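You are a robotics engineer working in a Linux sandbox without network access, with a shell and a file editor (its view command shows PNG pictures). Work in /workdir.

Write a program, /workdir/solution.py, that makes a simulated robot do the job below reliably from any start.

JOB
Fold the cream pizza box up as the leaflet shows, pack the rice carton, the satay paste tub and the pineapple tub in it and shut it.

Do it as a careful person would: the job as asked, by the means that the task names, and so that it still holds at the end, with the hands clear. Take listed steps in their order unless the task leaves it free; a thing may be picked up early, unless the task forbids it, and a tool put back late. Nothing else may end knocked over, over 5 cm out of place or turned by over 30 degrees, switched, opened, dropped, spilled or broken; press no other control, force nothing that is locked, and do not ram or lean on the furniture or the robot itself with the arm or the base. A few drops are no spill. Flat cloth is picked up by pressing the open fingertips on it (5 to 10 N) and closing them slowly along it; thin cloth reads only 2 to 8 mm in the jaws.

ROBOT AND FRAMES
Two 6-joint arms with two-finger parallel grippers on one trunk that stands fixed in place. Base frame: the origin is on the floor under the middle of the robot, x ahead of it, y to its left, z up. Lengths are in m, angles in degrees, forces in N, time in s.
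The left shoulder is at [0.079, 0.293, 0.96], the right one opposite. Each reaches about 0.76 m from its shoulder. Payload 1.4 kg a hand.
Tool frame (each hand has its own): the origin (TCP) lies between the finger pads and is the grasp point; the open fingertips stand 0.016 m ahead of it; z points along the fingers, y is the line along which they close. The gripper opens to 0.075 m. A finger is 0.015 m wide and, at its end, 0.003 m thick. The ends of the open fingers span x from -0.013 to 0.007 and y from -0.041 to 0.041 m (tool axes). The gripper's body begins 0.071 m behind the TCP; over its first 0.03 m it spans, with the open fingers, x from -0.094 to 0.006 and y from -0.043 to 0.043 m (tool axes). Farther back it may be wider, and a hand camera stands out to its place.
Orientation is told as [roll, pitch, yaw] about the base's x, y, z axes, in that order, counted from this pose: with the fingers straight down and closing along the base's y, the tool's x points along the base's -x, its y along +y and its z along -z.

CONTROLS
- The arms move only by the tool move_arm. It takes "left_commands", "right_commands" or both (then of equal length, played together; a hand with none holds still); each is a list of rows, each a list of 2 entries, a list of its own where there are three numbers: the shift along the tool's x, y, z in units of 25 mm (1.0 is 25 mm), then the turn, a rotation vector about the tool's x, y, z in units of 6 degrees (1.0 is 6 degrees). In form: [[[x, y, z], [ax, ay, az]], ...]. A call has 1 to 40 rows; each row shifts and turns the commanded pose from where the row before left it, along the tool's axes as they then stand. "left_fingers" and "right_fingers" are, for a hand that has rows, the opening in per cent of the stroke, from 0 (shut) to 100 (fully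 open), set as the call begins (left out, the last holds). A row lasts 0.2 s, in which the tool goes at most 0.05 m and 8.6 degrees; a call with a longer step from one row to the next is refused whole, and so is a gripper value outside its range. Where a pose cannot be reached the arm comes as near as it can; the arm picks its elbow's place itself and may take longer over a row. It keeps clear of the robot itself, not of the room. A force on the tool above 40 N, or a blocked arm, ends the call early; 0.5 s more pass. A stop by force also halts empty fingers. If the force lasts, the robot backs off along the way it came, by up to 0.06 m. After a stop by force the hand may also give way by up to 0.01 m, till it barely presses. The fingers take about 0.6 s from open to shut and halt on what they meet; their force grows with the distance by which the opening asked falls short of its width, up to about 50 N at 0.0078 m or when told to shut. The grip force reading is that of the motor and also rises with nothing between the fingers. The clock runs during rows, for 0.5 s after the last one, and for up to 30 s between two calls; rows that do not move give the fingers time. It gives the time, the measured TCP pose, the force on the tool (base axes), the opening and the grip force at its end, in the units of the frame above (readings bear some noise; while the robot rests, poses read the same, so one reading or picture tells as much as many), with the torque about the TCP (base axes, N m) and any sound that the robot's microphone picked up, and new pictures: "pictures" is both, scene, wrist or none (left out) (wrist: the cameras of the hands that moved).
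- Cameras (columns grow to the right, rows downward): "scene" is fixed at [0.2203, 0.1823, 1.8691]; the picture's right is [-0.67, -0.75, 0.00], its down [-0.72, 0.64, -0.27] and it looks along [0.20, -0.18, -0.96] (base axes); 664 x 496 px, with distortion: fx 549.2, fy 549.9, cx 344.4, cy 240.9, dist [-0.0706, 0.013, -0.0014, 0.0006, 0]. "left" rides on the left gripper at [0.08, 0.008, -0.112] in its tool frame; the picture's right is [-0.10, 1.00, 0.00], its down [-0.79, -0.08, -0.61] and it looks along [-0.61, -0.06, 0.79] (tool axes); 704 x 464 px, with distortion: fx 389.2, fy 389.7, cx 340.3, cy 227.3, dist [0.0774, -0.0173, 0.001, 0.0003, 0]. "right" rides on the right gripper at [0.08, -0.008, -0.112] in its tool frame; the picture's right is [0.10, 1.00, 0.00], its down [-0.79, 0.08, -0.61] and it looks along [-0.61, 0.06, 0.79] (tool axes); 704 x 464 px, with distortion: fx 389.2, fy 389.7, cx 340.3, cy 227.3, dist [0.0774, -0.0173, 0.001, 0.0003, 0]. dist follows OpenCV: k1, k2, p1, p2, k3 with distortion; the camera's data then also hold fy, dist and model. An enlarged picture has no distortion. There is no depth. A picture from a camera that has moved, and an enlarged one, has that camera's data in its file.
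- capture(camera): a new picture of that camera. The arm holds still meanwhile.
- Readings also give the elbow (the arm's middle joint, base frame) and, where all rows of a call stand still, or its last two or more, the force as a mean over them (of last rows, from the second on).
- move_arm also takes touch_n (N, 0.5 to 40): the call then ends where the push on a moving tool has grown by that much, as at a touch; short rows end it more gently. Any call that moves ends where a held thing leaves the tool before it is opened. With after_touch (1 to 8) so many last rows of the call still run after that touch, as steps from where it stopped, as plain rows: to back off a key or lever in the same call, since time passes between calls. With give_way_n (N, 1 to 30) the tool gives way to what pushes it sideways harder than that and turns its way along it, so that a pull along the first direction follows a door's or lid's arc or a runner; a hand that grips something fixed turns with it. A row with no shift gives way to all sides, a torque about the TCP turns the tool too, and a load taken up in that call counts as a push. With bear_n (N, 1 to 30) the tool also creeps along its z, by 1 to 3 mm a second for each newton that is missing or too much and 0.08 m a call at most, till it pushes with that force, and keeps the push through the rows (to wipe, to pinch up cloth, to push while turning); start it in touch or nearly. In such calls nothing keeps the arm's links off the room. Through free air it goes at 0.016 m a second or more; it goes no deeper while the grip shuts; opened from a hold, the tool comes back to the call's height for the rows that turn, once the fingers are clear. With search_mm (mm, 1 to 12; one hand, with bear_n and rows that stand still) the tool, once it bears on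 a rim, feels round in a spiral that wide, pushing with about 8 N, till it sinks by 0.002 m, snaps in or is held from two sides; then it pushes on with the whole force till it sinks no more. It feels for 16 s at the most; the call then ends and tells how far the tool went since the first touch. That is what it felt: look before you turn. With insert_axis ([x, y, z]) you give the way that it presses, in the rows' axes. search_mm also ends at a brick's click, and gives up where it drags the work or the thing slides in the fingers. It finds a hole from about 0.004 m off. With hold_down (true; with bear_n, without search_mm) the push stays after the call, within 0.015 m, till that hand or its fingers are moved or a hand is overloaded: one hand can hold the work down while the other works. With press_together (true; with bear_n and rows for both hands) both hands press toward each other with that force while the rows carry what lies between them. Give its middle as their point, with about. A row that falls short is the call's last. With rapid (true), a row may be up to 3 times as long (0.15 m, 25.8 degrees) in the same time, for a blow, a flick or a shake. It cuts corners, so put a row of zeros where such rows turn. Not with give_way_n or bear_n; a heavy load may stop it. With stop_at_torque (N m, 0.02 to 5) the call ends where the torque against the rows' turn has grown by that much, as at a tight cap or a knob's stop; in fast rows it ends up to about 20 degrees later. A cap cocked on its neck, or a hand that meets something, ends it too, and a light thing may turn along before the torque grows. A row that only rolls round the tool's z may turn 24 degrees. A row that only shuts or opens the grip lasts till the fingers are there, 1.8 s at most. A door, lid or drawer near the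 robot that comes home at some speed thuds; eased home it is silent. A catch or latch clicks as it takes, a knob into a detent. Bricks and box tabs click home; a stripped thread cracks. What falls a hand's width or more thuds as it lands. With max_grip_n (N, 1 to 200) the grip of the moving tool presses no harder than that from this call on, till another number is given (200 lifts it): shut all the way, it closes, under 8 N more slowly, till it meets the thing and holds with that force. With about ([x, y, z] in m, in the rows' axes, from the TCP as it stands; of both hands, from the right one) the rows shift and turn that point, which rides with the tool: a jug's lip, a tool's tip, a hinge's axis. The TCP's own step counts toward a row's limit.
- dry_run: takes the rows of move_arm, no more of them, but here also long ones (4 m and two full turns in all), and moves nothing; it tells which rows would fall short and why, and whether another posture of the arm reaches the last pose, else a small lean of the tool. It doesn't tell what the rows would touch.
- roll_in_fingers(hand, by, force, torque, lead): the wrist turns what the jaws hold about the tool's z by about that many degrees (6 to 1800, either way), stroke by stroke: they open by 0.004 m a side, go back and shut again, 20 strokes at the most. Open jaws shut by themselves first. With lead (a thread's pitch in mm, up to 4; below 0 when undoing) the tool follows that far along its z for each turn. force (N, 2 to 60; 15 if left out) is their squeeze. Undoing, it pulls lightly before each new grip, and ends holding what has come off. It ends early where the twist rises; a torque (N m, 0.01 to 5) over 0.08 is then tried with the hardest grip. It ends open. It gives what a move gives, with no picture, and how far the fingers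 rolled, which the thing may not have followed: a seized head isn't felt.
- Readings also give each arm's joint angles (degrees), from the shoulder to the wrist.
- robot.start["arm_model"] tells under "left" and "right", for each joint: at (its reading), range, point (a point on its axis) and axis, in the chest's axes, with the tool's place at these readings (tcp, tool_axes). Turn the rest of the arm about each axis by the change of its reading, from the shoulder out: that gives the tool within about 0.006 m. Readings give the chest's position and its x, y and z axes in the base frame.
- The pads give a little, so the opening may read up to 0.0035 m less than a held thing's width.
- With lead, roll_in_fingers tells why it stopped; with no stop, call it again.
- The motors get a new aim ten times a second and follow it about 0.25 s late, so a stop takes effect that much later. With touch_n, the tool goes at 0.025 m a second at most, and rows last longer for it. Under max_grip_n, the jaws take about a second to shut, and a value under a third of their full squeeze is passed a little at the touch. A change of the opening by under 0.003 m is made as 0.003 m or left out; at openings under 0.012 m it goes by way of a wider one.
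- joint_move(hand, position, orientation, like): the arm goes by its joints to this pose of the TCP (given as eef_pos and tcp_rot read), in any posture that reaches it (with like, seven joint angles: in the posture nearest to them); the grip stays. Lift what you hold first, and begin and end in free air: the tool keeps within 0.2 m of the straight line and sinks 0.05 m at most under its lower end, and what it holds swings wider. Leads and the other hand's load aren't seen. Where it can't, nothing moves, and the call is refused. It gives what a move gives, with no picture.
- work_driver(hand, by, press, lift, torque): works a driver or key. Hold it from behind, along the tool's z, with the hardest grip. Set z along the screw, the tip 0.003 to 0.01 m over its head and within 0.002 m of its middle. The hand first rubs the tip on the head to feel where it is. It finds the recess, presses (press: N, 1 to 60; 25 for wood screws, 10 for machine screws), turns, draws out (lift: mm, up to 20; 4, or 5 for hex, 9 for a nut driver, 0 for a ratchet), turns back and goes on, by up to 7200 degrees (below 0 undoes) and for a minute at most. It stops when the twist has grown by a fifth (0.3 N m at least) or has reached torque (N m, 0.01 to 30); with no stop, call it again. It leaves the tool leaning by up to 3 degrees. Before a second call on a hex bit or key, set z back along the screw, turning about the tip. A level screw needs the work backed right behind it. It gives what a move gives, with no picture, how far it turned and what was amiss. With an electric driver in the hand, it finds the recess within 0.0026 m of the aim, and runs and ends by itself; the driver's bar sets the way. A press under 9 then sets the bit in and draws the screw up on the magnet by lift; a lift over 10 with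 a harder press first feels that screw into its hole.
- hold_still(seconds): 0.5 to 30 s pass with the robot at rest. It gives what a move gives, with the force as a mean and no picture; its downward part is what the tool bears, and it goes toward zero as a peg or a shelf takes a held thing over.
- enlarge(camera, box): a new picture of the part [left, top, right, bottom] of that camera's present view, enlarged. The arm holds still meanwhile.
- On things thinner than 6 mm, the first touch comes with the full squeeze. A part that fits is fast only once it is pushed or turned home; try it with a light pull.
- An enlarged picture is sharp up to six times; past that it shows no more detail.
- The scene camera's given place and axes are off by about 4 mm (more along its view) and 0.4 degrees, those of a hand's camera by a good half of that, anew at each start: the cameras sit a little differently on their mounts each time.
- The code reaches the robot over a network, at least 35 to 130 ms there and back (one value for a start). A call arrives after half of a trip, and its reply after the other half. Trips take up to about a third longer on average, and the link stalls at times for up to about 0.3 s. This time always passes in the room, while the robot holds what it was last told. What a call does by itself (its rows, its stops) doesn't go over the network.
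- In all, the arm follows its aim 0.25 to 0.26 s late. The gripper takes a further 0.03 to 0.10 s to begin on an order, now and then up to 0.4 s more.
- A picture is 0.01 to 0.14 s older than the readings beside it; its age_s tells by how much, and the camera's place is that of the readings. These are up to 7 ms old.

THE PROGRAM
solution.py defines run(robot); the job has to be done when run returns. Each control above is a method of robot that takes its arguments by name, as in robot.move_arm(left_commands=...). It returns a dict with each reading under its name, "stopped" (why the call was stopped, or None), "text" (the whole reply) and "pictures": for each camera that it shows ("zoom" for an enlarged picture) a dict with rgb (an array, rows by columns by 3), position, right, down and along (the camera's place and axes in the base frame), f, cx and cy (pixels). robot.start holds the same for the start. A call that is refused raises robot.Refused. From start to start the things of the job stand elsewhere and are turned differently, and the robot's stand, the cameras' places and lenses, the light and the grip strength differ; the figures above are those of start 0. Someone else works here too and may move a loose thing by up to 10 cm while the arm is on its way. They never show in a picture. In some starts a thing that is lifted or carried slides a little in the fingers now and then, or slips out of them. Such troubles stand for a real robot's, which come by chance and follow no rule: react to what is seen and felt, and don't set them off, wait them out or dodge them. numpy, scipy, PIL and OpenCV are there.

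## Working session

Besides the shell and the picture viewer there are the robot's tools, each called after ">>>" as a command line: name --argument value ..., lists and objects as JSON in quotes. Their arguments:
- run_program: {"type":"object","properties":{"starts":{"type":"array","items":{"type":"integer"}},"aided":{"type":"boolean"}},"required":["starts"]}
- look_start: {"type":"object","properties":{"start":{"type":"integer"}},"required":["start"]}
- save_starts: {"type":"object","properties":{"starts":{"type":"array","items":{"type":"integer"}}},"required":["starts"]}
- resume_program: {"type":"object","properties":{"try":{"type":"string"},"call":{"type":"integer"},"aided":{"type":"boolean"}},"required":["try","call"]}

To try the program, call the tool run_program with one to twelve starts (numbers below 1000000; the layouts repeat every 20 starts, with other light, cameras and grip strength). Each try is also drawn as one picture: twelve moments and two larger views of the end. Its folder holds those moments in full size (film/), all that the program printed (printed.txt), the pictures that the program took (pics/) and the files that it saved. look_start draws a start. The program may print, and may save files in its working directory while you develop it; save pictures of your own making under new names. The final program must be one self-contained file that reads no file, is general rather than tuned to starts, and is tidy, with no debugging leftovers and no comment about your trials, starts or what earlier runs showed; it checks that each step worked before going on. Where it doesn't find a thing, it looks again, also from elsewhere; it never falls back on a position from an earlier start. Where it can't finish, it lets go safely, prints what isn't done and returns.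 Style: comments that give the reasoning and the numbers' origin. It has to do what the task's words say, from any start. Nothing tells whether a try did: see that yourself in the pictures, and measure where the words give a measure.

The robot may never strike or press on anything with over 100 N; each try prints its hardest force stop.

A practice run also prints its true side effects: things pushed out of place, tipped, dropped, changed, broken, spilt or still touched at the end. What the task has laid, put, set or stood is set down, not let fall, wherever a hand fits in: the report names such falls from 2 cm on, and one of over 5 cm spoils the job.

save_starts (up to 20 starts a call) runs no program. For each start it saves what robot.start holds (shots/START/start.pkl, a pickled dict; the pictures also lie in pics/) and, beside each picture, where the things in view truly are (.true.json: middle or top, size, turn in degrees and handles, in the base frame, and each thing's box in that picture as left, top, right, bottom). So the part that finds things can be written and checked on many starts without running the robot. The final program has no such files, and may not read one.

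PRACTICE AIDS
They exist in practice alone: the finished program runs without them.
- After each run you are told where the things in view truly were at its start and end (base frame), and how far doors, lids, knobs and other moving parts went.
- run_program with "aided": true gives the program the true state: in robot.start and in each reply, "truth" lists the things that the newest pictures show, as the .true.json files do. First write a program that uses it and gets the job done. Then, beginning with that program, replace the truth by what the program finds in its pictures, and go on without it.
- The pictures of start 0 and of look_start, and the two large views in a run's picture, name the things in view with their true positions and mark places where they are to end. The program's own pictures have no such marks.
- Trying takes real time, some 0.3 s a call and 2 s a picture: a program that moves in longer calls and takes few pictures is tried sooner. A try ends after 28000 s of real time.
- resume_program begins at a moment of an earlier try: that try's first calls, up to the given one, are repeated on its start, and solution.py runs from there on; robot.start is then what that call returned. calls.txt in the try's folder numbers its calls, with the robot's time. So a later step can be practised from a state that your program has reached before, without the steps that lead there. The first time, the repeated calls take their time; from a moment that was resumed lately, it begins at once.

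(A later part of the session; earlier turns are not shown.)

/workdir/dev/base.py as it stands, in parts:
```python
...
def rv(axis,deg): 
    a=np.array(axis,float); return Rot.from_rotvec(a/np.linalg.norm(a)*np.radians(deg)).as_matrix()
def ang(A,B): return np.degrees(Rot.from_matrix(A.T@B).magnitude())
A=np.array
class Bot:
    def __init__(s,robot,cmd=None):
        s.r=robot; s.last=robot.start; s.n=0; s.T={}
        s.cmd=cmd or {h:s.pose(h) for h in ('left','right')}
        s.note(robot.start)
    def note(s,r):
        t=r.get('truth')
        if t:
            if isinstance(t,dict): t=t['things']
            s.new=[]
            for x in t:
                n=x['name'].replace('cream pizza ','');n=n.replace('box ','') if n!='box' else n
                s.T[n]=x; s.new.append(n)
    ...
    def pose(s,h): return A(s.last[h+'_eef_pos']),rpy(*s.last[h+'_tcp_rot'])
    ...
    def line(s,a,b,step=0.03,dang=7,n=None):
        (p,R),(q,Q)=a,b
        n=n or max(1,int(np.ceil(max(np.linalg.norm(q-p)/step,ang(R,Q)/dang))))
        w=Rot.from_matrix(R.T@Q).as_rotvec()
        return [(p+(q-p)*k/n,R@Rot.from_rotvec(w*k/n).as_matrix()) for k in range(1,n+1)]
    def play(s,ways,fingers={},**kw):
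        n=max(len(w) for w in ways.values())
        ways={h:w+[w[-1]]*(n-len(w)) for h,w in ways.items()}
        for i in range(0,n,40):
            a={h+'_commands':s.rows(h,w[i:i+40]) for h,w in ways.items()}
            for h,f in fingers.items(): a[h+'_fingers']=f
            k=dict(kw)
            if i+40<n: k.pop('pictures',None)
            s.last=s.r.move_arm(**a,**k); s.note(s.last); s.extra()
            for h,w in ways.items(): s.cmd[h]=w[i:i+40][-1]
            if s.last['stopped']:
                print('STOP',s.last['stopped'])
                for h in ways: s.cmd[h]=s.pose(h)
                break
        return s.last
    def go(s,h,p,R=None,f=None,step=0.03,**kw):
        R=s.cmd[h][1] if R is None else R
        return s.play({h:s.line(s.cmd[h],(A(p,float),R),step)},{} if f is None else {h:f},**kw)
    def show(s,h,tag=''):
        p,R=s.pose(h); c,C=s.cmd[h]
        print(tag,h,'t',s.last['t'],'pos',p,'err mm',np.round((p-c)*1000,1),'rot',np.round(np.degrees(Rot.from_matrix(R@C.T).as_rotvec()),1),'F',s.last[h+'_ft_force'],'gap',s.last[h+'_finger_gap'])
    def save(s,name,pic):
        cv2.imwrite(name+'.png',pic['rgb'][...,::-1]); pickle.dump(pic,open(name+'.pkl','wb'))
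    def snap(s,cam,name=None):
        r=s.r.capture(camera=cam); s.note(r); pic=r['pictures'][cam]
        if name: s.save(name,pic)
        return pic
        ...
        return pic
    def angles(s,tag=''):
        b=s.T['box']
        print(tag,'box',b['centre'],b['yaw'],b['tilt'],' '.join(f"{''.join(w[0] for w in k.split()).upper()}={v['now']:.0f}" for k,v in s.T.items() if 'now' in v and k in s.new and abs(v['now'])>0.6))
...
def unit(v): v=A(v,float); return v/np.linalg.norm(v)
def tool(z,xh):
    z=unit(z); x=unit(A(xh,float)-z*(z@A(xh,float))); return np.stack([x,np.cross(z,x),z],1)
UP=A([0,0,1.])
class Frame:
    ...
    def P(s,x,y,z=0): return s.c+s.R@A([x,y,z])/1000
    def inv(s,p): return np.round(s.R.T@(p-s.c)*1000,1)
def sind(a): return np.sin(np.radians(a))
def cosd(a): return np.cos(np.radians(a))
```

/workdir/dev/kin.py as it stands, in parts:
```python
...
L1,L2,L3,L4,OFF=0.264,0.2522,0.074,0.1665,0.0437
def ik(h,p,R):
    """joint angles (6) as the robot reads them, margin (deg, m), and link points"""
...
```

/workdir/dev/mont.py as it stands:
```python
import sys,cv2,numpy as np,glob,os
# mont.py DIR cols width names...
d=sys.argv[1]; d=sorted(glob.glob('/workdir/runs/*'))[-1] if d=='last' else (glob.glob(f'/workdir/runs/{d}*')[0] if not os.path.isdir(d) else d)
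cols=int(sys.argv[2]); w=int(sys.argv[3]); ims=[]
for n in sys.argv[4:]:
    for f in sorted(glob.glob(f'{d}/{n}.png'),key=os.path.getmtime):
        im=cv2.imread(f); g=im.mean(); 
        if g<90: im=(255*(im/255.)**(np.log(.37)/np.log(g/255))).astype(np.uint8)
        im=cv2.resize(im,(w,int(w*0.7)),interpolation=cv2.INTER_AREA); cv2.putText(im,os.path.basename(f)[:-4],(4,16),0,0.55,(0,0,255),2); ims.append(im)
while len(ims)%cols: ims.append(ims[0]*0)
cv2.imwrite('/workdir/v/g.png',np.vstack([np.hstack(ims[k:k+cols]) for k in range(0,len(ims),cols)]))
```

```bash
cd /workdir; cat runs/005*/printed.txt | head -22;  python3 dev/mont.py last 4 480 a1 r1 r2 'r3_*'
```

```text
5 left t 3.8 pos [0.484  0.1087 0.7618] err mm [ 0.1 -1.9  3.5] rot [ 0.1 -0.4  0.1] F [0.9, -1.2, 1.1] gap 0.0
-25 left t 4.8 pos [0.4946 0.1034 0.7569] err mm [10.7 -7.2 28.6] rot [-2.4 -2.3 -0.3] F [-3.9, 2.8, 9.2] gap 0.0
20 right t 9.6 pos [ 0.374  -0.0269  0.7909] err mm [0.4 1.  3. ] rot [ 0.1 -0.1 -0.2] F [-0.4, 0.4, 0.3] gap 0.0749
0 right t 10.4 pos [ 0.3732 -0.0277  0.7707] err mm [-0.4  0.2  2.8] rot [-0.   0.  -0.3] F [-1.7, -0.8, 1.0] gap 0.0749
-6 right t 11.2 pos [ 0.3738 -0.0265  0.7651] err mm [0.2 1.4 3.2] rot [ 0.2 -0.1 -0.2] F [-0.6, -0.4, 1.3] gap 0.0749
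-130 right t 12.3 pos [ 0.3877 -0.0268  0.7665] err mm [-0.8 -0.3  1.6] rot [ 0.  -0.3 -0.3] F [-1.8, -0.6, 0.1] gap 0.0749
-122 right t 13.1 pos [ 0.3958 -0.0258  0.767 ] err mm [-0.7  0.   2.1] rot [ 0.  -0.4 -0.3] F [-0.3, -1.0, -0.2] gap 0.0749
-114 right t 13.9 pos [ 0.4032 -0.0244  0.7668] err mm [-1.2  0.8  1.9] rot [ 0.  -0.4 -0.2] F [0.2, -0.8, 1.2] gap 0.0749
 box [0.494, 0.026, 0.741] 5.0 0 
15 right t 15.2 pos [ 0.4027 -0.026   0.7723] err mm [-2.4 -0.9 -4.1] rot [-0.6  0.1 -0.2] F [-0.5, -1.0, -0.8] gap 0.0749
 box [0.494, 0.026, 0.741] 5.0 0 
30 right t 16.5 pos [ 0.4069 -0.0262  0.7805] err mm [-1.5 -1.4 -3.9] rot [-0.6  0.  -0.3] F [-1.3, 1.2, -0.2] gap 0.0749
 box [0.494, 0.026, 0.741] 5.0 0 
45 right t 17.7 pos [ 0.4124 -0.0256  0.7871] err mm [-1.2 -1.2 -4.1] rot [-0.7 -0.1 -0.3] F [-0.3, -0.6, -0.2] gap 0.0749
 box [0.494, 0.026, 0.741] 5.0 0 
60 right t 18.9 pos [ 0.4181 -0.0245  0.7927] err mm [-2.3 -0.7 -3.7] rot [-0.6 -0.1 -0.3] F [0.6, -0.4, -0.5] gap 0.0749
 box [0.494, 0.026, 0.741] 5.0 0 
75 right t 20.2 pos [ 0.4298 -0.0229  0.8014] err mm [1.5 0.2 1.7] rot [-0.  -0.6 -0.3] F [-0.8, 0.0, 0.3] gap 0.0749
 box [0.494, 0.026, 0.741] 5.0 0 
90 right t 21.4 pos [ 0.4373 -0.0219  0.8033] err mm [0.5 0.4 2.4] rot [-0.1 -0.6 -0.3] F [-1.7, -2.0, 0.1] gap 0.0749
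 box [0.494, 0.026, 0.741] 5.0 0 
110 right t 22.6 pos [ 0.4494 -0.022   0.8005] err mm [ 1.3 -0.7  1.6] rot [-0.2 -0.5 -0.3] F [-1.3, -0.3, 0.0] gap 0.0749
```

View /workdir/v/g.png

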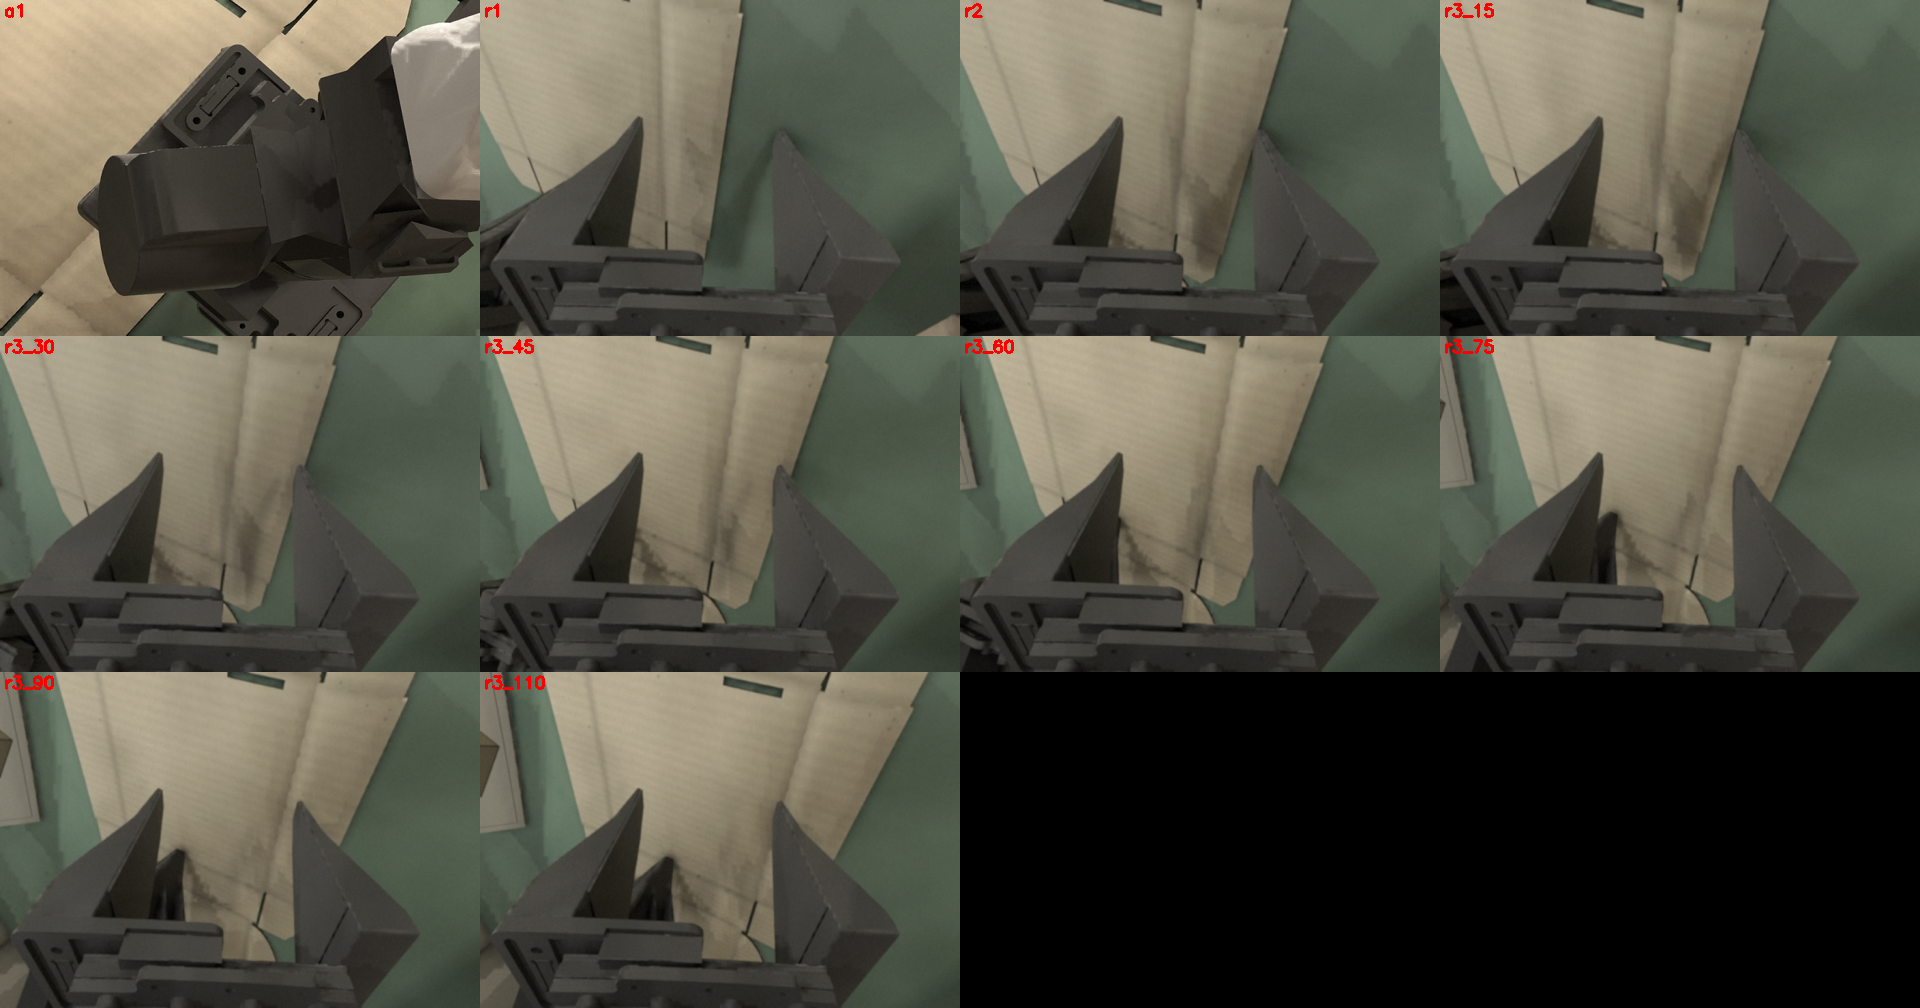

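```bash
cd /workdir; cat >> dev/kin.py <<'E'
def fk(h,q):
    """TCP pose and Jacobian (about the TCP) for six joint readings."""
    sg=1 if h=='left' else -1
    B=A([0.06,0.3*sg,0.96]); az=-sg*q[0]; r=A([cosd(az),sind(az),0]); n=A([-r[1],r[0],0])
    S=B+0.02*r; E=S+L1*(sind(q[1])*r+cosd(q[1])*UP); fa=q[1]+q[2]-13.76
    J4=E+L2*(sind(fa)*r+cosd(fa)*UP); pit=180-q[1]-q[2]-q[3]
    u=sind(pit)*r-cosd(pit)*UP; a5=cosd(pit)*r+sind(pit)*UP; W=J4+L3*u
    side=sg*(q[4]-90); z=cosd(side)*u+sind(side)*n
    x=rv(-z,sg*q[5])@(-a5); R=np.stack([x,np.cross(z,x),z],1); p=W+OFF*x+L4*z
    J=A([np.r_[np.cross(a,p-o),a] for a,o in ((-sg*UP,B),(n,S),(n,E),(n,J4),(sg*a5,W),(-sg*z,W))]).T
    return p,R,J
KQ=A([80,80,80,10,10,10.])
def pushing(h,p,R,f,at=(0,0,0)):
    """command that makes the tool, resting at (p,R), push with f at the tool point at"""
    q=ik(h,p,R)[0]; J=fk(h,q)[2]
    return fk(h,q+np.degrees(J.T@np.r_[f,np.cross(R@A(at),f)]/KQ))[:2]
E
python3 - <<'E'
s=open('/workdir/dev/base.py').read()
s=s.replace("A=np.array\n","A=np.array\nimport builtins\ndef print(*a):\n    with open('log.txt','a') as f: builtins.print(*a,file=f)\n",1)
s=s.replace("            if s.last['stopped']:\n","            with open('data.pkl','ab') as fo: pickle.dump((dict(s.cmd),{k:v for k,v in s.last.items() if k not in ('pictures','truth','text')}),fo)\n            if s.last['stopped']:\n")
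open('/workdir/dev/base.py','w').write(s)
E
cat > /tmp/t.py <<'E'
exec(open('/workdir/dev/base.py').read()); exec(open('/workdir/dev/kin.py').read()); print=builtins.print
for h in ('left','right'):
  for q in ([10,40,70,30,60,50],[-20,60,50,-30,130,-80]):
    q=A(q,float); p,R,J=fk(h,q); print(ik(h,p,R)[0])
    Jn=[]
    for i in range(6):
        d=np.zeros(6); d[i]=1e-4; p2,R2,_=fk(h,q+np.degrees(d)); Jn.append(np.r_[p2-p,Rot.from_matrix(R2@R.T).as_rotvec()]/1e-4)
    print(abs(A(Jn).T-J).max())
E
python3 /tmp/t.py
cat > dev/e2.py <<'E'
def run(robot):
    b=Bot(robot); F=Frame(b.T['box']['centre'],b.T['box']['yaw'])
    def at(P,R,tip): return P-R@A(tip)
    tipL=[0,0,.016]
    RL=tool(unit([0.3,-0.6,-1]),[-0.5,1,0])
    b.go('left',at(F.P(10,70,60),RL,tipL),RL,0)
    b.go('left',at(F.P(10,70,3),RL,tipL)); b.show('left')
    p,R=b.pose('left')
    for f in (4,8,12,16):
        b.go('left',*pushing('left',p,R,A([0,0,-f]),tipL)); b.show('left',str(f))
    b.snap('scene'); b.angles(); F=Frame(b.T['box']['centre'],b.T['box']['yaw'])
    t=20
    RR=tool(F.ex*sind(t)-UP*cosd(t),-F.ey); tip=[0,.0375,.016]
    b.go('right',at(F.P(-150,-50,120),RR,tip),RR,100)
    for z in (20,0,-8):
        b.go('right',at(F.P(-145,-50,z),RR,tip)); b.show('right',str(z))
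    b.snap('right','r1')
    for x in (-126,-118,-110,-102):
        b.go('right',at(F.P(x,-50,-5),RR,tip)); b.show('right',str(x))
    b.snap('right','r2'); b.angles()
    for a in (15,30,45,60,75,90,110):
        r=22+a/10
        b.go('right',at(F.P(-81.5-r*cosd(a),-50,r*sind(a)),RR,tip),step=0.004,pictures='wrist'); b.show('right',str(a)); b.angles()
        b.save(f'r3_{a}',b.last['pictures']['right'])
    p,R=b.cmd['right']
    b.go('right',p-F.ex*0.06+UP*0.02,pictures='both'); b.angles()
    for k in range(3):
        robot.hold_still(seconds=3); b.snap('right'); b.angles()
E
cat dev/base.py dev/kin.py dev/e2.py > solution.py
```

```text
[10. 40. 70. 30. 60. 50.]
2.6027406542616927e-05
[-20.  60.  50. -30. 130. -80.]
3.062928796490616e-05
[10. 40. 70. 30. 60. 50.]
2.6027406542616927e-05
[-20.  60.  50. -30. 130. -80.]
3.062928796490616e-05
```

>>> run_program --starts '[11]' --aided true

```text
start 11: the program ran to its end; ended at 38 s after 31 calls; force stops 0; side effects: kit box is still touched; picture: runs/006_start11/film.png
truly, at the start (base frame, m): cream pizza box middle [0.484, 0.032, 0.742], turned 5.0 degrees; rice carton middle [0.291, -0.282, 0.764], turned 95.0 degrees; cream pizza box inside top [0.483, 0.034, 0.743], turned 5.0 degrees; satay paste tub middle [0.464, -0.268, 0.765], turned 95.0 degrees; pineapple tub middle [0.379, -0.275, 0.765], turned 95.0 degrees; cream pizza box left side middle [0.38, 0.023, 0.742], turned to -0.0 degrees (shut 90.0, open 0.0); rice kit board middle [0.379, -0.275, 0.744], turned 95.0 degrees; cream pizza box left back ear middle [0.37, 0.131, 0.742], turned to -0.0 degrees (shut 90.0, open 0.0); cream pizza box left front ear middle [0.39, -0.088, 0.742], turned to 0.0 degrees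 (shut 90.0, open 0.0); cream pizza box back wall middle [0.474, 0.141, 0.742], turned to -0.0 degrees (shut 90.0, open 0.0); cream pizza box left lid wing middle [0.37, 0.239, 0.741], turned to 0.0 degrees (shut 90.0, open 0.0); cream pizza box front wall middle [0.493, -0.077, 0.742], turned to -0.0 degrees (shut 90.0, open 0.0); cream pizza box wall top middle [0.496, -0.102, 0.742], turned to 0.0 degrees (shut 90.0, open 0.0); cream pizza box inner wall middle [0.498, -0.128, 0.742], turned to 0.0 degrees (shut 90.0, open 0.0); cream pizza box lid middle [0.465, 0.245, 0.741], turned to 0.0 degrees (shut 90.0, open 0.0); cream pizza box right side middle [0.587, 0.042, 0.742], turned to -0.0 degrees (shut 90.0, open 0.0)
truly, at the end (base frame, m): cream pizza box middle [0.484, 0.032, 0.741], turned 5.0 degrees; rice carton middle [0.291, -0.282, 0.764], turned 95.0 degrees; cream pizza box inside top [0.483, 0.034, 0.743], turned 5.0 degrees; satay paste tub middle [0.464, -0.268, 0.765], turned 95.0 degrees; pineapple tub middle [0.379, -0.275, 0.765], turned 95.0 degrees; cream pizza box back wall middle [0.474, 0.141, 0.741], turned to 0.1 degrees (shut 90.0, open 0.0); cream pizza box left side middle [0.38, 0.023, 0.742], turned to 1.1 degrees (shut 90.0, open 0.0); cream pizza box right back ear middle [0.577, 0.15, 0.742], turned to 0.1 degrees (shut 90.0, open 0.0); cream pizza box left front ear middle [0.39, -0.088, 0.742], turned to -0.0 degrees (shut 90.0, open 0.0); cream pizza box left back ear middle [0.37, 0.131, 0.742], turned to 0.1 degrees (shut 90.0, open 0.0); cream pizza box right side middle [0.587, 0.042, 0.742], turned to 0.1 degrees (shut 90.0, open 0.0); cream pizza box lid middle [0.464, 0.245, 0.742], turned to -0.1 degrees (shut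 90.0, open 0.0); cream pizza box front wall middle [0.494, -0.076, 0.742], turned to 0.0 degrees (shut 90.0, open 0.0); cream pizza box wall top middle [0.496, -0.102, 0.742], turned to -0.0 degrees (shut 90.0, open 0.0); cream pizza box right lid wing middle [0.558, 0.256, 0.742], turned to 0.0 degrees (shut 90.0, open 0.0); cream pizza box left lid wing middle [0.37, 0.239, 0.741], turned to 0.0 degrees (shut 90.0, open 0.0)
truly, parts that move: cream pizza box left side turns from 90 (shut) to 0 (open) degrees: -0 at the start, -0 to 1.3 on the way, 1.1 at the end; cream pizza box left back ear turns from 90 (shut) to 0 (open) degrees: -0 at the start, -0 to 0.1 on the way, 0.1 at the end; cream pizza box left front ear turns from 90 (shut) to 0 (open) degrees: 0 at the start, 0 to 0 on the way, -0 at the end; cream pizza box back wall turns from 90 (shut) to 0 (open) degrees: -0 at the start, -0 to 0.1 on the way, 0.1 at the end; cream pizza box left lid wing turns from 90 (shut) to 0 (open) degrees: 0 at the start, 0 to 0 on the way, 0 at the end; cream pizza box front wall turns from 90 (shut) to 0 (open) degrees: -0 at the start, -0 to -0 on the way, 0 at the end; cream pizza box wall top turns from 90 (shut) to 0 (open) degrees: 0 at the start, 0 to 0 on the way, -0 at the end; cream pizza box inner wall turns from 90 (shut) to 0 (open) degrees: 0 at the start, 0 to 0 on the way, -0 at the end
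```

```bash
cd /workdir; cat runs/006*/log.txt;  python3 dev/mont.py last 5 380 r1 r2 'r3_*'
```

```text
 left t 3.8 pos [0.4842 0.1092 0.7596] err mm [ 0.3 -1.4  3.3] rot [ 0.1 -0.4  0.2] F [0.1, -1.1, 1.3] gap 0.0
4 left t 4.6 pos [0.4819 0.1099 0.7582] err mm [13.2 -7.6 14.5] rot [-1.8 -2.9 -0.5] F [1.4, -0.2, 2.4] gap 0.0
8 left t 5.4 pos [0.481  0.1094 0.7575] err mm [ 28.5 -16.6  28.5] rot [-3.9 -6.3 -0.9] F [0.7, 0.7, 9.6] gap 0.0
12 left t 6.2 pos [0.4803 0.1102 0.7568] err mm [ 44.6 -24.5  41.3] rot [-5.8 -9.5 -1.1] F [0.9, -0.5, 10.1] gap 0.0
16 left t 7.0 pos [0.4785 0.1098 0.7559] err mm [ 60.  -33.8  52.5] rot [ -7.9 -12.5  -1.3] F [1.1, 0.1, 16.6] gap 0.0
 box [0.483, 0.032, 0.741] 5.0 0 
20 right t 12.1 pos [ 0.3709 -0.0259  0.7908] err mm [-1.7  2.   2.9] rot [ 0.3 -0.2 -0.2] F [-1.2, -1.2, 1.1] gap 0.0749
0 right t 12.9 pos [ 0.3708 -0.0278  0.7705] err mm [-1.8  0.1  2.6] rot [ 0.1  0.  -0.2] F [-0.7, 0.9, 0.0] gap 0.0749
-8 right t 13.7 pos [ 0.3712 -0.0264  0.7651] err mm [-1.4  1.5  5.2] rot [ 0.2 -0.1 -0.2] F [-1.4, -0.9, 3.5] gap 0.0749
-126 right t 14.6 pos [ 0.385  -0.0275  0.7647] err mm [-6.5 -1.3  1.8] rot [-0.2  1.  -0.1] F [-0.7, -0.3, 0.7] gap 0.0749
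-118 right t 15.4 pos [ 0.392  -0.0275  0.7646] err mm [-7.5 -2.   1.7] rot [-0.4  1.3 -0.1] F [-1.3, -1.4, -0.3] gap 0.0749
-110 right t 16.2 pos [ 0.3951 -0.0259  0.7642] err mm [-12.3  -1.1   1.3] rot [-0.7  1.7  0.1] F [-5.8, -3.0, 4.1] gap 0.0749
-102 right t 17.0 pos [ 0.3962 -0.0253  0.7636] err mm [-19.2  -1.2   0.7] rot [-1.1  3.2  0.3] F [-5.3, -0.1, 3.7] gap 0.0749
 box [0.483, 0.032, 0.741] 5.0 0 
15 right t 18.3 pos [ 0.3962 -0.0252  0.7647] err mm [-17.   -0.9  -9.2] rot [-1.1  3.1  0.3] F [-2.5, -0.5, 0.5] gap 0.0749
 box [0.484, 0.032, 0.741] 5.0 0 
30 right t 19.4 pos [ 0.3987 -0.0268  0.7685] err mm [-15.6  -2.6 -11.9] rot [-1.1  3.1 -0. ] F [-0.7, 0.0, -0.9] gap 0.0749
 box [0.484, 0.032, 0.741] 5.0 0 LS=1
45 right t 20.5 pos [ 0.4135 -0.0217  0.7821] err mm [-3.7  2.3 -4.5] rot [0.4 1.  0. ] F [-0.4, -0.2, -0.5] gap 0.0749
 box [0.484, 0.032, 0.741] 5.0 0 LS=1
60 right t 21.6 pos [ 0.4182 -0.0214  0.7862] err mm [-3.7  2.1 -5.9] rot [0.4 0.8 0. ] F [0.0, -1.0, 0.5] gap 0.0749
 box [0.484, 0.032, 0.741] 5.0 0 LS=1
75 right t 22.6 pos [ 0.4261 -0.0212  0.7934] err mm [-2.1  1.8 -3. ] rot [ 0.6  0.5 -0.1] F [-0.3, -0.7, 0.2] gap 0.0749
 box [0.484, 0.032, 0.741] 5.0 0 LS=1
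90 right t 23.8 pos [ 0.4345 -0.0193  0.7997] err mm [-1.3  3.   0.8] rot [ 0.8  0.1 -0.1] F [-1.4, -2.3, 0.6] gap 0.0749
 box [0.484, 0.032, 0.741] 5.0 0 LS=1
110 right t 25.1 pos [ 0.4443 -0.0193  0.8004] err mm [-2.8  2.   1.5] rot [0.5 0.  0. ] F [-1.6, -0.9, 0.3] gap 0.0749
 box [0.484, 0.032, 0.741] 5.0 0 LS=1
 box [0.484, 0.032, 0.741] 5.0 0 LS=1
 box [0.484, 0.032, 0.741] 5.0 0 LS=1
 box [0.484, 0.032, 0.741] 5.0 0 LS=1
 box [0.484, 0.032, 0.741] 5.0 0 LS=1
```

View /workdir/v/g.png

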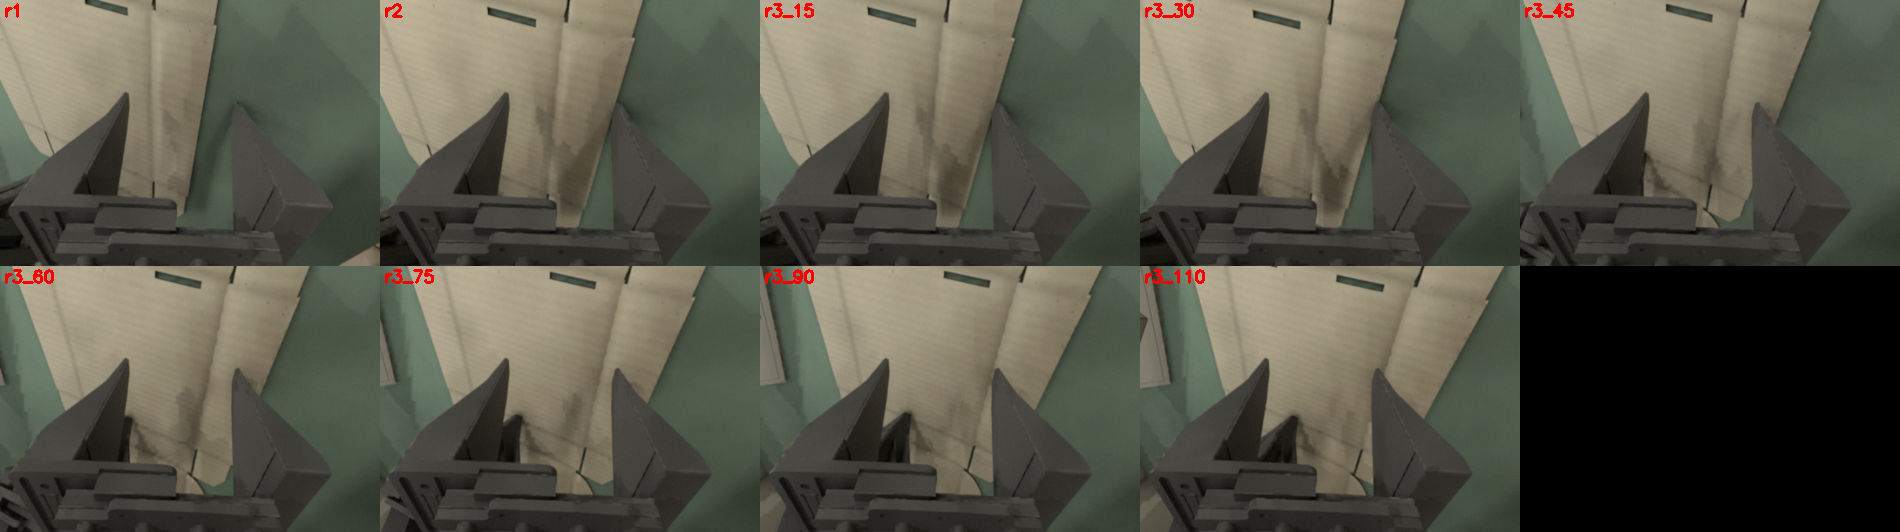

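```bash
cd /workdir; cat > dev/e3.py <<'E'
def at(P,R,tip): return P-R@A(tip)
def run(robot):
    b=Bot(robot); F=Frame(b.T['box']['centre'],b.T['box']['yaw'])
    tipL=[0,0,.016]
    RL=tool(unit([0.3,-0.6,-1]),[-0.5,1,0])
    b.go('left',at(F.P(10,60,60),RL,tipL),RL,0)
    b.go('left',at(F.P(10,60,3),RL,tipL)); b.show('left')
    p,R=b.pose('left')
    b.go('left',*pushing('left',p,R,A([0,0,-22]),tipL),step=0.01); b.show('left')
    for n,(t,push,down) in enumerate([(20,8,3),(35,8,3),(8,8,3),(45,8,8),(30,12,8)]):
        print('--- try',t,push,down)
        RR=tool(F.ex*sind(t)-UP*cosd(t),-F.ey); tip=[0,.0375,.016]
        b.go('right',at(F.P(-150,-45,60),RR,tip),RR,100)
        b.go('right',at(F.P(-145,-45,0),RR,tip))
        def cmd(x,z,fx,fz): return pushing('right',at(F.P(x,-45,z),RR,tip),RR,F.ex*fx+UP*fz,tip)
        b.play({'right':[cmd(-145,0,0,-down)]*2+[cmd(x,0,1,-down) for x in (-140,-135,-130,-125)]+[cmd(-124,0,f*push,-down) for f in (.3,.6,1,1)]},pictures='wrist'); b.show('right'); b.angles()
        b.save(f'r{n}_0',b.last['pictures']['right'])
        p,R=b.pose('right'); x0,_,z0=F.inv(p+R@A(tip)); print('tip',x0,z0)
        b.play({'right':[cmd(x0,z0,push,-down*k) for k in (.6,.3,0)]})
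        ok=True
        for a in (5,10,15,25,40,60):
            b.play({'right':[cmd(x0+45-45*cosd(a),z0+45*sind(a),push*cosd(a/2),1.5)]*2},pictures='wrist'); b.show('right',str(a)); b.angles()
            p,R=b.pose('right'); print('   tip',F.inv(p+R@A(tip)))
            if a<=25: b.save(f'r{n}_{a}',b.last['pictures']['right'])
            if a>=15 and b.T['left side']['now']<4: ok=False; break
        b.go('right',at(F.P(-150,-45,60),RR,tip),RR,pictures='wrist'); b.angles('released')
        F=Frame(b.T['box']['centre'],b.T['box']['yaw'])
        if ok: break
    for k in range(3):
        robot.hold_still(seconds=3); b.snap('right'); b.angles()
E
cat dev/base.py dev/kin.py dev/e3.py > solution.py
```

```text
(no output)
```

>>> run_program --starts '[11]' --aided true

```text
start 11: the program crashed; ended at 59 s after 39 calls; force stops 0; side effects: kit box is still touched; picture: runs/007_start11/film.png
truly, at the start (base frame, m): cream pizza box middle [0.484, 0.032, 0.742], turned 5.0 degrees; rice carton middle [0.291, -0.282, 0.764], turned 95.0 degrees; cream pizza box inside top [0.483, 0.034, 0.743], turned 5.0 degrees; satay paste tub middle [0.464, -0.268, 0.765], turned 95.0 degrees; pineapple tub middle [0.379, -0.275, 0.765], turned 95.0 degrees; cream pizza box left side middle [0.38, 0.023, 0.742], turned to -0.0 degrees (shut 90.0, open 0.0); rice kit board middle [0.379, -0.275, 0.744], turned 95.0 degrees; cream pizza box left back ear middle [0.37, 0.131, 0.742], turned to -0.0 degrees (shut 90.0, open 0.0); cream pizza box left front ear middle [0.39, -0.088, 0.742], turned to 0.0 degrees (shut 90.0, open 0.0); cream pizza box back wall middle [0.474, 0.141, 0.742], turned to -0.0 degrees (shut 90.0, open 0.0); cream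 pizza box left lid wing middle [0.37, 0.239, 0.741], turned to 0.0 degrees (shut 90.0, open 0.0); cream pizza box front wall middle [0.493, -0.077, 0.742], turned to -0.0 degrees (shut 90.0, open 0.0); cream pizza box wall top middle [0.496, -0.102, 0.742], turned to 0.0 degrees (shut 90.0, open 0.0); cream pizza box inner wall middle [0.498, -0.128, 0.742], turned to 0.0 degrees (shut 90.0, open 0.0); cream pizza box lid middle [0.465, 0.245, 0.741], turned to 0.0 degrees (shut 90.0, open 0.0); cream pizza box right side middle [0.587, 0.042, 0.742], turned to -0.0 degrees (shut 90.0, open 0.0)
truly, at the end (base frame, m): cream pizza box middle [0.497, 0.038, 0.741], turned 11.0 degrees; rice carton middle [0.291, -0.282, 0.764], turned 95.0 degrees; cream pizza box inside top [0.497, 0.039, 0.743], turned 11.0 degrees; satay paste tub middle [0.464, -0.268, 0.765], turned 95.0 degrees; pineapple tub middle [0.379, -0.275, 0.765], turned 95.0 degrees; cream pizza box back wall middle [0.477, 0.145, 0.741], turned to 0.1 degrees (shut 90.0, open 0.0); cream pizza box left side middle [0.395, 0.019, 0.742], turned to 0.6 degrees (shut 90.0, open 0.0); cream pizza box right back ear middle [0.579, 0.164, 0.742], turned to 0.3 degrees (shut 90.0, open 0.0); cream pizza box left back ear middle [0.375, 0.125, 0.742], turned to 0.2 degrees (shut 90.0, open 0.0); cream pizza box left front ear middle [0.416, -0.091, 0.742], turned to 0.0 degrees (shut 90.0, open 0.0); cream pizza box right side middle [0.6, 0.057, 0.742], turned to 0.1 degrees (shut 90.0, open 0.0); cream pizza box front wall middle [0.517, -0.07, 0.742], turned to 0.3 degrees (shut 90.0, open 0.0); cream pizza box lid middle [0.458, 0.247, 0.742], turned to -0.1 degrees (shut 90.0, open 0.0); cream pizza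 box wall top middle [0.522, -0.095, 0.742], turned to 0.0 degrees (shut 90.0, open 0.0); cream pizza box inner wall middle [0.527, -0.12, 0.742], turned to -0.0 degrees (shut 90.0, open 0.0); cream pizza box right lid wing middle [0.55, 0.268, 0.742], turned to -0.0 degrees (shut 90.0, open 0.0)
truly, parts that move: cream pizza box left side turns from 90 (shut) to 0 (open) degrees: -0 at the start, -0 to 5.8 on the way, 0.6 at the end; cream pizza box left back ear turns from 90 (shut) to 0 (open) degrees: -0 at the start, -0 to 0.2 on the way, 0.2 at the end; cream pizza box left front ear turns from 90 (shut) to 0 (open) degrees: 0 at the start, 0 to 0 on the way, 0 at the end; cream pizza box back wall turns from 90 (shut) to 0 (open) degrees: -0 at the start, -0 to 0.2 on the way, 0.1 at the end; cream pizza box left lid wing turns from 90 (shut) to 0 (open) degrees: 0 at the start, 0 to 0 on the way, -0 at the end; cream pizza box front wall turns from 90 (shut) to 0 (open) degrees: -0 at the start, -0 to 0.4 on the way, 0.3 at the end; cream pizza box wall top turns from 90 (shut) to 0 (open) degrees: 0 at the start, 0 to 0 on the way, 0 at the end; cream pizza box inner wall turns from 90 (shut) to 0 (open) degrees: 0 at the start, 0 to 0 on the way, -0 at the end
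Traceback (most recent call last):
  File "solution.py", line 157, in run
    b.play({'right':[cmd(x0,z0,push,-down*k) for k in (.6,.3,0)]})
    ~~~~~~^^^^^^^^^^^^^^^^^^^^^^^^^^^^^^^^^^^^^^^^^^^^^^^^^^^^^^^^
  File "solution.py", line 49, in play
    s.last=s.r.move_arm(**a,**k); s.note(s.last); s.extra()
           ~~~~~~~~~~~~^^^^^^^^^
Refused: row 1 steps farther than a row can; nothing moved
```

```bash
cd /workdir; cat runs/007*/log.txt;  python3 dev/mont.py last 5 380 'r*_*'
```

```text
 left t 3.9 pos [0.4851 0.0988 0.7599] err mm [ 0.4 -1.8  3.6] rot [ 0.1 -0.4  0.2] F [0.6, -1.1, 1.7] gap 0.0
 left t 7.1 pos [0.4765 0.102  0.7538] err mm [ 84.  -47.   67.3] rot [-11.6 -17.2  -1.7] F [0.3, 0.3, 20.1] gap 0.0
--- try 20 8 3
 right t 14.6 pos [ 0.4292 -0.0086  0.7823] err mm [-7.1  0.  -4.3] rot [-0.4  1.8 -0.3] F [-1.0, -0.4, -0.3] gap 0.0749
 box [0.486, 0.033, 0.741] 6.0 0 
tip -83.7 10.6
5 right t 16.8 pos [ 0.4516 -0.0084  0.7978] err mm [-34.2  -4.5 -21.1] rot [-4.1  7.   2.8] F [-10.6, -6.1, -0.4] gap 0.0742
 box [0.488, 0.036, 0.741] 6.0 0 
   tip [-62.9 -38.1  27.4]
10 right t 17.8 pos [ 0.4515 -0.009   0.799 ] err mm [-34.6  -4.9 -23.6] rot [-4.4  7.1  2.8] F [-7.4, -2.3, -0.8] gap 0.0742
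 box [0.488, 0.036, 0.741] 6.0 0 
   tip [-63.2 -38.9  28.7]
15 right t 18.9 pos [ 0.4516 -0.0092  0.7993] err mm [-34.9  -4.9 -26.8] rot [-4.5  7.1  2.8] F [-6.5, -1.1, -2.3] gap 0.0742
 box [0.488, 0.036, 0.741] 6.0 0 
   tip [-63.1 -39.2  29. ]
released box [0.488, 0.036, 0.741] 6.0 0 
--- try 35 8 3
 right t 25.3 pos [ 0.4174 -0.0118  0.7905] err mm [-3.3 -1.4 -3.3] rot [-0.3  0.8 -0. ] F [-0.4, -0.4, 0.1] gap 0.0749
 box [0.488, 0.036, 0.741] 6.0 0 
tip -92.7 13.7
5 right t 27.7 pos [ 0.4616 -0.0041  0.8268] err mm [-1.5 -0.5 -5.6] rot [-0.4  0.6  0. ] F [-0.2, -0.4, 0.3] gap 0.0749
 box [0.488, 0.036, 0.741] 6.0 0 
   tip [-45.4 -34.1  49. ]
10 right t 28.9 pos [ 0.4625 -0.0035  0.8325] err mm [-0.9  0.2 -3.6] rot [-0.   0.3  0. ] F [0.8, 0.0, -0.1] gap 0.0749
 box [0.488, 0.036, 0.741] 6.0 0 
   tip [-44.2 -33.4  54.6]
15 right t 29.9 pos [ 0.4629 -0.0031  0.8358] err mm [-1.1  0.8 -3.9] rot [-0.1  0.2  0.1] F [0.9, 1.6, -0.6] gap 0.0749
 box [0.488, 0.036, 0.741] 6.0 0 
   tip [-43.8 -33.2  57.9]
released box [0.488, 0.036, 0.741] 6.0 0 
--- try 8 8 3
 right t 36.9 pos [ 0.4085 -0.0178  0.7612] err mm [-46.8 -14.7 -14.6] rot [-4.  10.   0.4] F [-6.4, -1.3, 1.1] gap 0.0749
 box [0.491, 0.036, 0.741] 8.0 0 
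tip -119.1 -0.6
5 right t 39.2 pos [ 0.4165 -0.0207  0.7649] err mm [-48.5 -19.5 -27.9] rot [-5.4 11.1  0.3] F [-6.3, -2.5, -2.1] gap 0.0749
 box [0.497, 0.038, 0.741] 10.0 0 LS=4
   tip [-111.5  -49.3    3.1]
10 right t 40.2 pos [ 0.4167 -0.0205  0.7667] err mm [-48.4 -19.1 -29.8] rot [-5.6 11.1  0.3] F [-5.4, -2.7, -2.0] gap 0.0749
 box [0.497, 0.038, 0.741] 10.0 0 LS=6
   tip [-111.3  -49.2    4.9]
15 right t 41.2 pos [ 0.4367 -0.0146  0.7762] err mm [-28.9 -13.  -23.9] rot [-4.   7.1  0.6] F [-3.7, -2.1, -2.5] gap 0.0746
 box [0.498, 0.038, 0.741] 11.0 0 
   tip [-89.1 -45.2  12. ]
released box [0.497, 0.038, 0.741] 11.0 0 
--- try 45 8 8
 right t 48.4 pos [ 0.4092 -0.0226  0.7786] err mm [0.7 1.8 3.8] rot [ 0.4 -0.3 -0.3] F [0.6, 0.7, 0.2] gap 0.0749
 box [0.497, 0.038, 0.741] 11.0 0 
tip -111.9 0.4
5 right t 50.6 pos [ 0.444  -0.0078  0.8203] err mm [-1.   0.6 -4.4] rot [-0.1  0.6  0.2] F [-0.3, 0.0, -0.6] gap 0.0749
 box [0.497, 0.038, 0.741] 11.0 0 
   tip [-69.3 -31.4  40.6]
10 right t 51.7 pos [ 0.4449 -0.0074  0.8248] err mm [-0.4  1.1 -3.7] rot [0.2 0.4 0.2] F [0.6, -0.3, -2.1] gap 0.0749
 box [0.497, 0.038, 0.741] 11.0 0 
   tip [-68.2 -31.   45.1]
15 right t 52.7 pos [ 0.4454 -0.0074  0.8284] err mm [-0.5  1.2 -3.7] rot [-0.1  0.3  0.1] F [-0.5, 0.1, -1.0] gap 0.0749
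 box [0.497, 0.038, 0.741] 11.0 0 
   tip [-67.7 -31.3  48.6]
released box [0.497, 0.038, 0.741] 11.0 0 
--- try 30 12 8
 right t 59.0 pos [ 0.4497 -0.0061  0.8023] err mm [-1.9  1.8  7.3] rot [ 0.6 -0.1  0.3] F [-0.3, -0.7, 1.3] gap 0.0749
 box [0.497, 0.038, 0.741] 11.0 0 
tip -72.7 25.8
```

```bash
cd /workdir; python3 - <<'E'
s=open('/workdir/dev/base.py').read()
s=s.replace("""        n=max(len(w) for w in ways.values())
""","""        if len(ways)==1:
            for h,w in ways.items(): ways={h:[x for a,c in zip([s.cmd[h]]+w,w) for x in s.line(a,c,0.048,8.3)]}
        n=max(len(w) for w in ways.values())
""")
s=s.replace("    def angles(s","""    def crop(s,cam,box,name):
        r=s.r.enlarge(camera=cam,box=box); s.note(r); s.save(name,r['pictures']['zoom'])
    def angles(s""")
s+="def at(P,R,tip): return P-R@A(tip)\n"
open('/workdir/dev/base.py','w').write(s)
E
cat > dev/e3.py <<'E'
def run(robot):
    b=Bot(robot); F=Frame(b.T['box']['centre'],b.T['box']['yaw'])
    tipL=[0,0,.016]
    RL=tool(unit([0.3,-0.7,-1]),[-0.5,1,0])
    b.go('left',at(F.P(10,70,60),RL,tipL),RL,0)
    b.go('left',at(F.P(10,70,3),RL,tipL)); b.show('left')
    p,R=b.pose('left')
    b.go('left',*pushing('left',p,R,A([0,0,-22]),tipL),step=0.01); b.show('left')
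    Y=-35
    for n,(t,push,down,top) in enumerate([(8,5,4,30),(0,5,4,45),(15,5,4,60),(5,7,4,60)]):
        print('--- try',t,push,down)
        RR=tool(F.ex*sind(t)-UP*cosd(t),-F.ey); tip=[0,.0375,.016]
        b.go('right',at(F.P(-150,Y,60),RR,tip),RR,100)
        b.go('right',at(F.P(-145,Y,0),RR,tip))
        def cmd(x,z,fx,fz): return pushing('right',at(F.P(x,Y,z),RR,tip),RR,F.ex*fx+UP*fz,tip)
        b.play({'right':[cmd(-145,0,0,-down)]*2+[cmd(x,0,0,-down) for x in np.arange(-140,-100,4)]}); b.show('right')
        b.crop('right',[380,140,520,232],f'r{n}_0');b.angles()
        p,R=b.pose('right'); x0,_,z0=F.inv(p+R@A(tip)); print('tip',x0,z0)
        b.play({'right':[cmd(x0,z0,push,-down*k) for k in (1,.5,0)]+[cmd(x0+45-45*cosd(a),z0+45*sind(a),push*cosd(a)+sind(a),-push*sind(a)+cosd(a)) for a in np.arange(5,top+1,5)]}); b.show('right')
        b.crop('right',[330,120,570,278],f'r{n}_1');b.angles()
        p,R=b.pose('right'); print('   tip',F.inv(p+R@A(tip)))
        b.go('right',at(F.P(-150,Y,80),RR,tip),RR,pictures='wrist'); b.angles('released')
        F=Frame(b.T['box']['centre'],b.T['box']['yaw'])
        if b.T['left side']['now']>8: break
    for k in range(2):
        robot.hold_still(seconds=5); b.snap('right'); b.angles()
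E
cat dev/base.py dev/kin.py dev/e3.py > solution.py
```

```text
(no output)
```

>>> run_program --starts '[11]' --aided true

```text
start 11: the program ran to its end; ended at 61 s after 35 calls; force stops 0; side effects: kit box is still touched; picture: runs/008_start11/film.png
truly, at the start (base frame, m): cream pizza box middle [0.484, 0.032, 0.742], turned 5.0 degrees; rice carton middle [0.291, -0.282, 0.764], turned 95.0 degrees; cream pizza box inside top [0.483, 0.034, 0.743], turned 5.0 degrees; satay paste tub middle [0.464, -0.268, 0.765], turned 95.0 degrees; pineapple tub middle [0.379, -0.275, 0.765], turned 95.0 degrees; cream pizza box left side middle [0.38, 0.023, 0.742], turned to -0.0 degrees (shut 90.0, open 0.0); rice kit board middle [0.379, -0.275, 0.744], turned 95.0 degrees; cream pizza box left back ear middle [0.37, 0.131, 0.742], turned to -0.0 degrees (shut 90.0, open 0.0); cream pizza box left front ear middle [0.39, -0.088, 0.742], turned to 0.0 degrees (shut 90.0, open 0.0); cream pizza box back wall middle [0.474, 0.141, 0.742], turned to -0.0 degrees (shut 90.0, open 0.0); cream pizza box left lid wing middle [0.37, 0.239, 0.741], turned to 0.0 degrees (shut 90.0, open 0.0); cream pizza box front wall middle [0.493, -0.077, 0.742], turned to -0.0 degrees (shut 90.0, open 0.0); cream pizza box wall top middle [0.496, -0.102, 0.742], turned to 0.0 degrees (shut 90.0, open 0.0); cream pizza box inner wall middle [0.498, -0.128, 0.742], turned to 0.0 degrees (shut 90.0, open 0.0); cream pizza box lid middle [0.465, 0.245, 0.741], turned to 0.0 degrees (shut 90.0, open 0.0); cream pizza box right side middle [0.587, 0.042, 0.742], turned to -0.0 degrees (shut 90.0, open 0.0)
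truly, at the end (base frame, m): cream pizza box middle [0.486, 0.032, 0.741], turned 6.0 degrees; rice carton middle [0.291, -0.282, 0.764], turned 95.0 degrees; cream pizza box inside top [0.485, 0.034, 0.743], turned 6.0 degrees; satay paste tub middle [0.464, -0.268, 0.765], turned 95.0 degrees; pineapple tub middle [0.379, -0.275, 0.765], turned 95.0 degrees; cream pizza box back wall middle [0.474, 0.141, 0.742], turned to 0.3 degrees (shut 90.0, open 0.0); cream pizza box left side middle [0.382, 0.021, 0.742], turned to 0.6 degrees (shut 90.0, open 0.0); cream pizza box right back ear middle [0.577, 0.151, 0.742], turned to 1.4 degrees (shut 90.0, open 0.0); cream pizza box left back ear middle [0.371, 0.129, 0.742], turned to 1.1 degrees (shut 90.0, open 0.0); cream pizza box right side middle [0.589, 0.043, 0.742], turned to 0.1 degrees (shut 90.0, open 0.0); cream pizza box lid middle [0.463, 0.244, 0.742], turned to -0.3 degrees (shut 90.0, open 0.0); cream pizza box left front ear middle [0.394, -0.09, 0.742], turned to -0.0 degrees (shut 90.0, open 0.0); cream pizza box right lid wing middle [0.556, 0.257, 0.742], turned to 0.0 degrees (shut 90.0, open 0.0); cream pizza box left lid wing middle [0.369, 0.237, 0.742], turned to -0.0 degrees (shut 90.0, open 0.0); cream pizza box front wall middle [0.497, -0.076, 0.742], turned to 0.0 degrees (shut 90.0, open 0.0); cream pizza box wall top middle [0.5, -0.102, 0.742], turned to -0.0 degrees (shut 90.0, open 0.0)
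truly, parts that move: cream pizza box left side turns from 90 (shut) to 0 (open) degrees: -0 at the start, -0 to 1.3 on the way, 0.6 at the end; cream pizza box left back ear turns from 90 (shut) to 0 (open) degrees: -0 at the start, -0 to 1.2 on the way, 1.1 at the end; cream pizza box left front ear turns from 90 (shut) to 0 (open) degrees: 0 at the start, 0 to 0 on the way, -0 at the end; cream pizza box back wall turns from 90 (shut) to 0 (open) degrees: -0 at the start, -0 to 0.3 on the way, 0.3 at the end; cream pizza box left lid wing turns from 90 (shut) to 0 (open) degrees: 0 at the start, 0 to 0 on the way, -0 at the end; cream pizza box front wall turns from 90 (shut) to 0 (open) degrees: -0 at the start, -0 to -0 on the way, 0 at the end; cream pizza box wall top turns from 90 (shut) to 0 (open) degrees: 0 at the start, 0 to 0 on the way, -0 at the end; cream pizza box inner wall turns from 90 (shut) to 0 (open) degrees: 0 at the start, 0 to 0 on the way, -0 at the end
```

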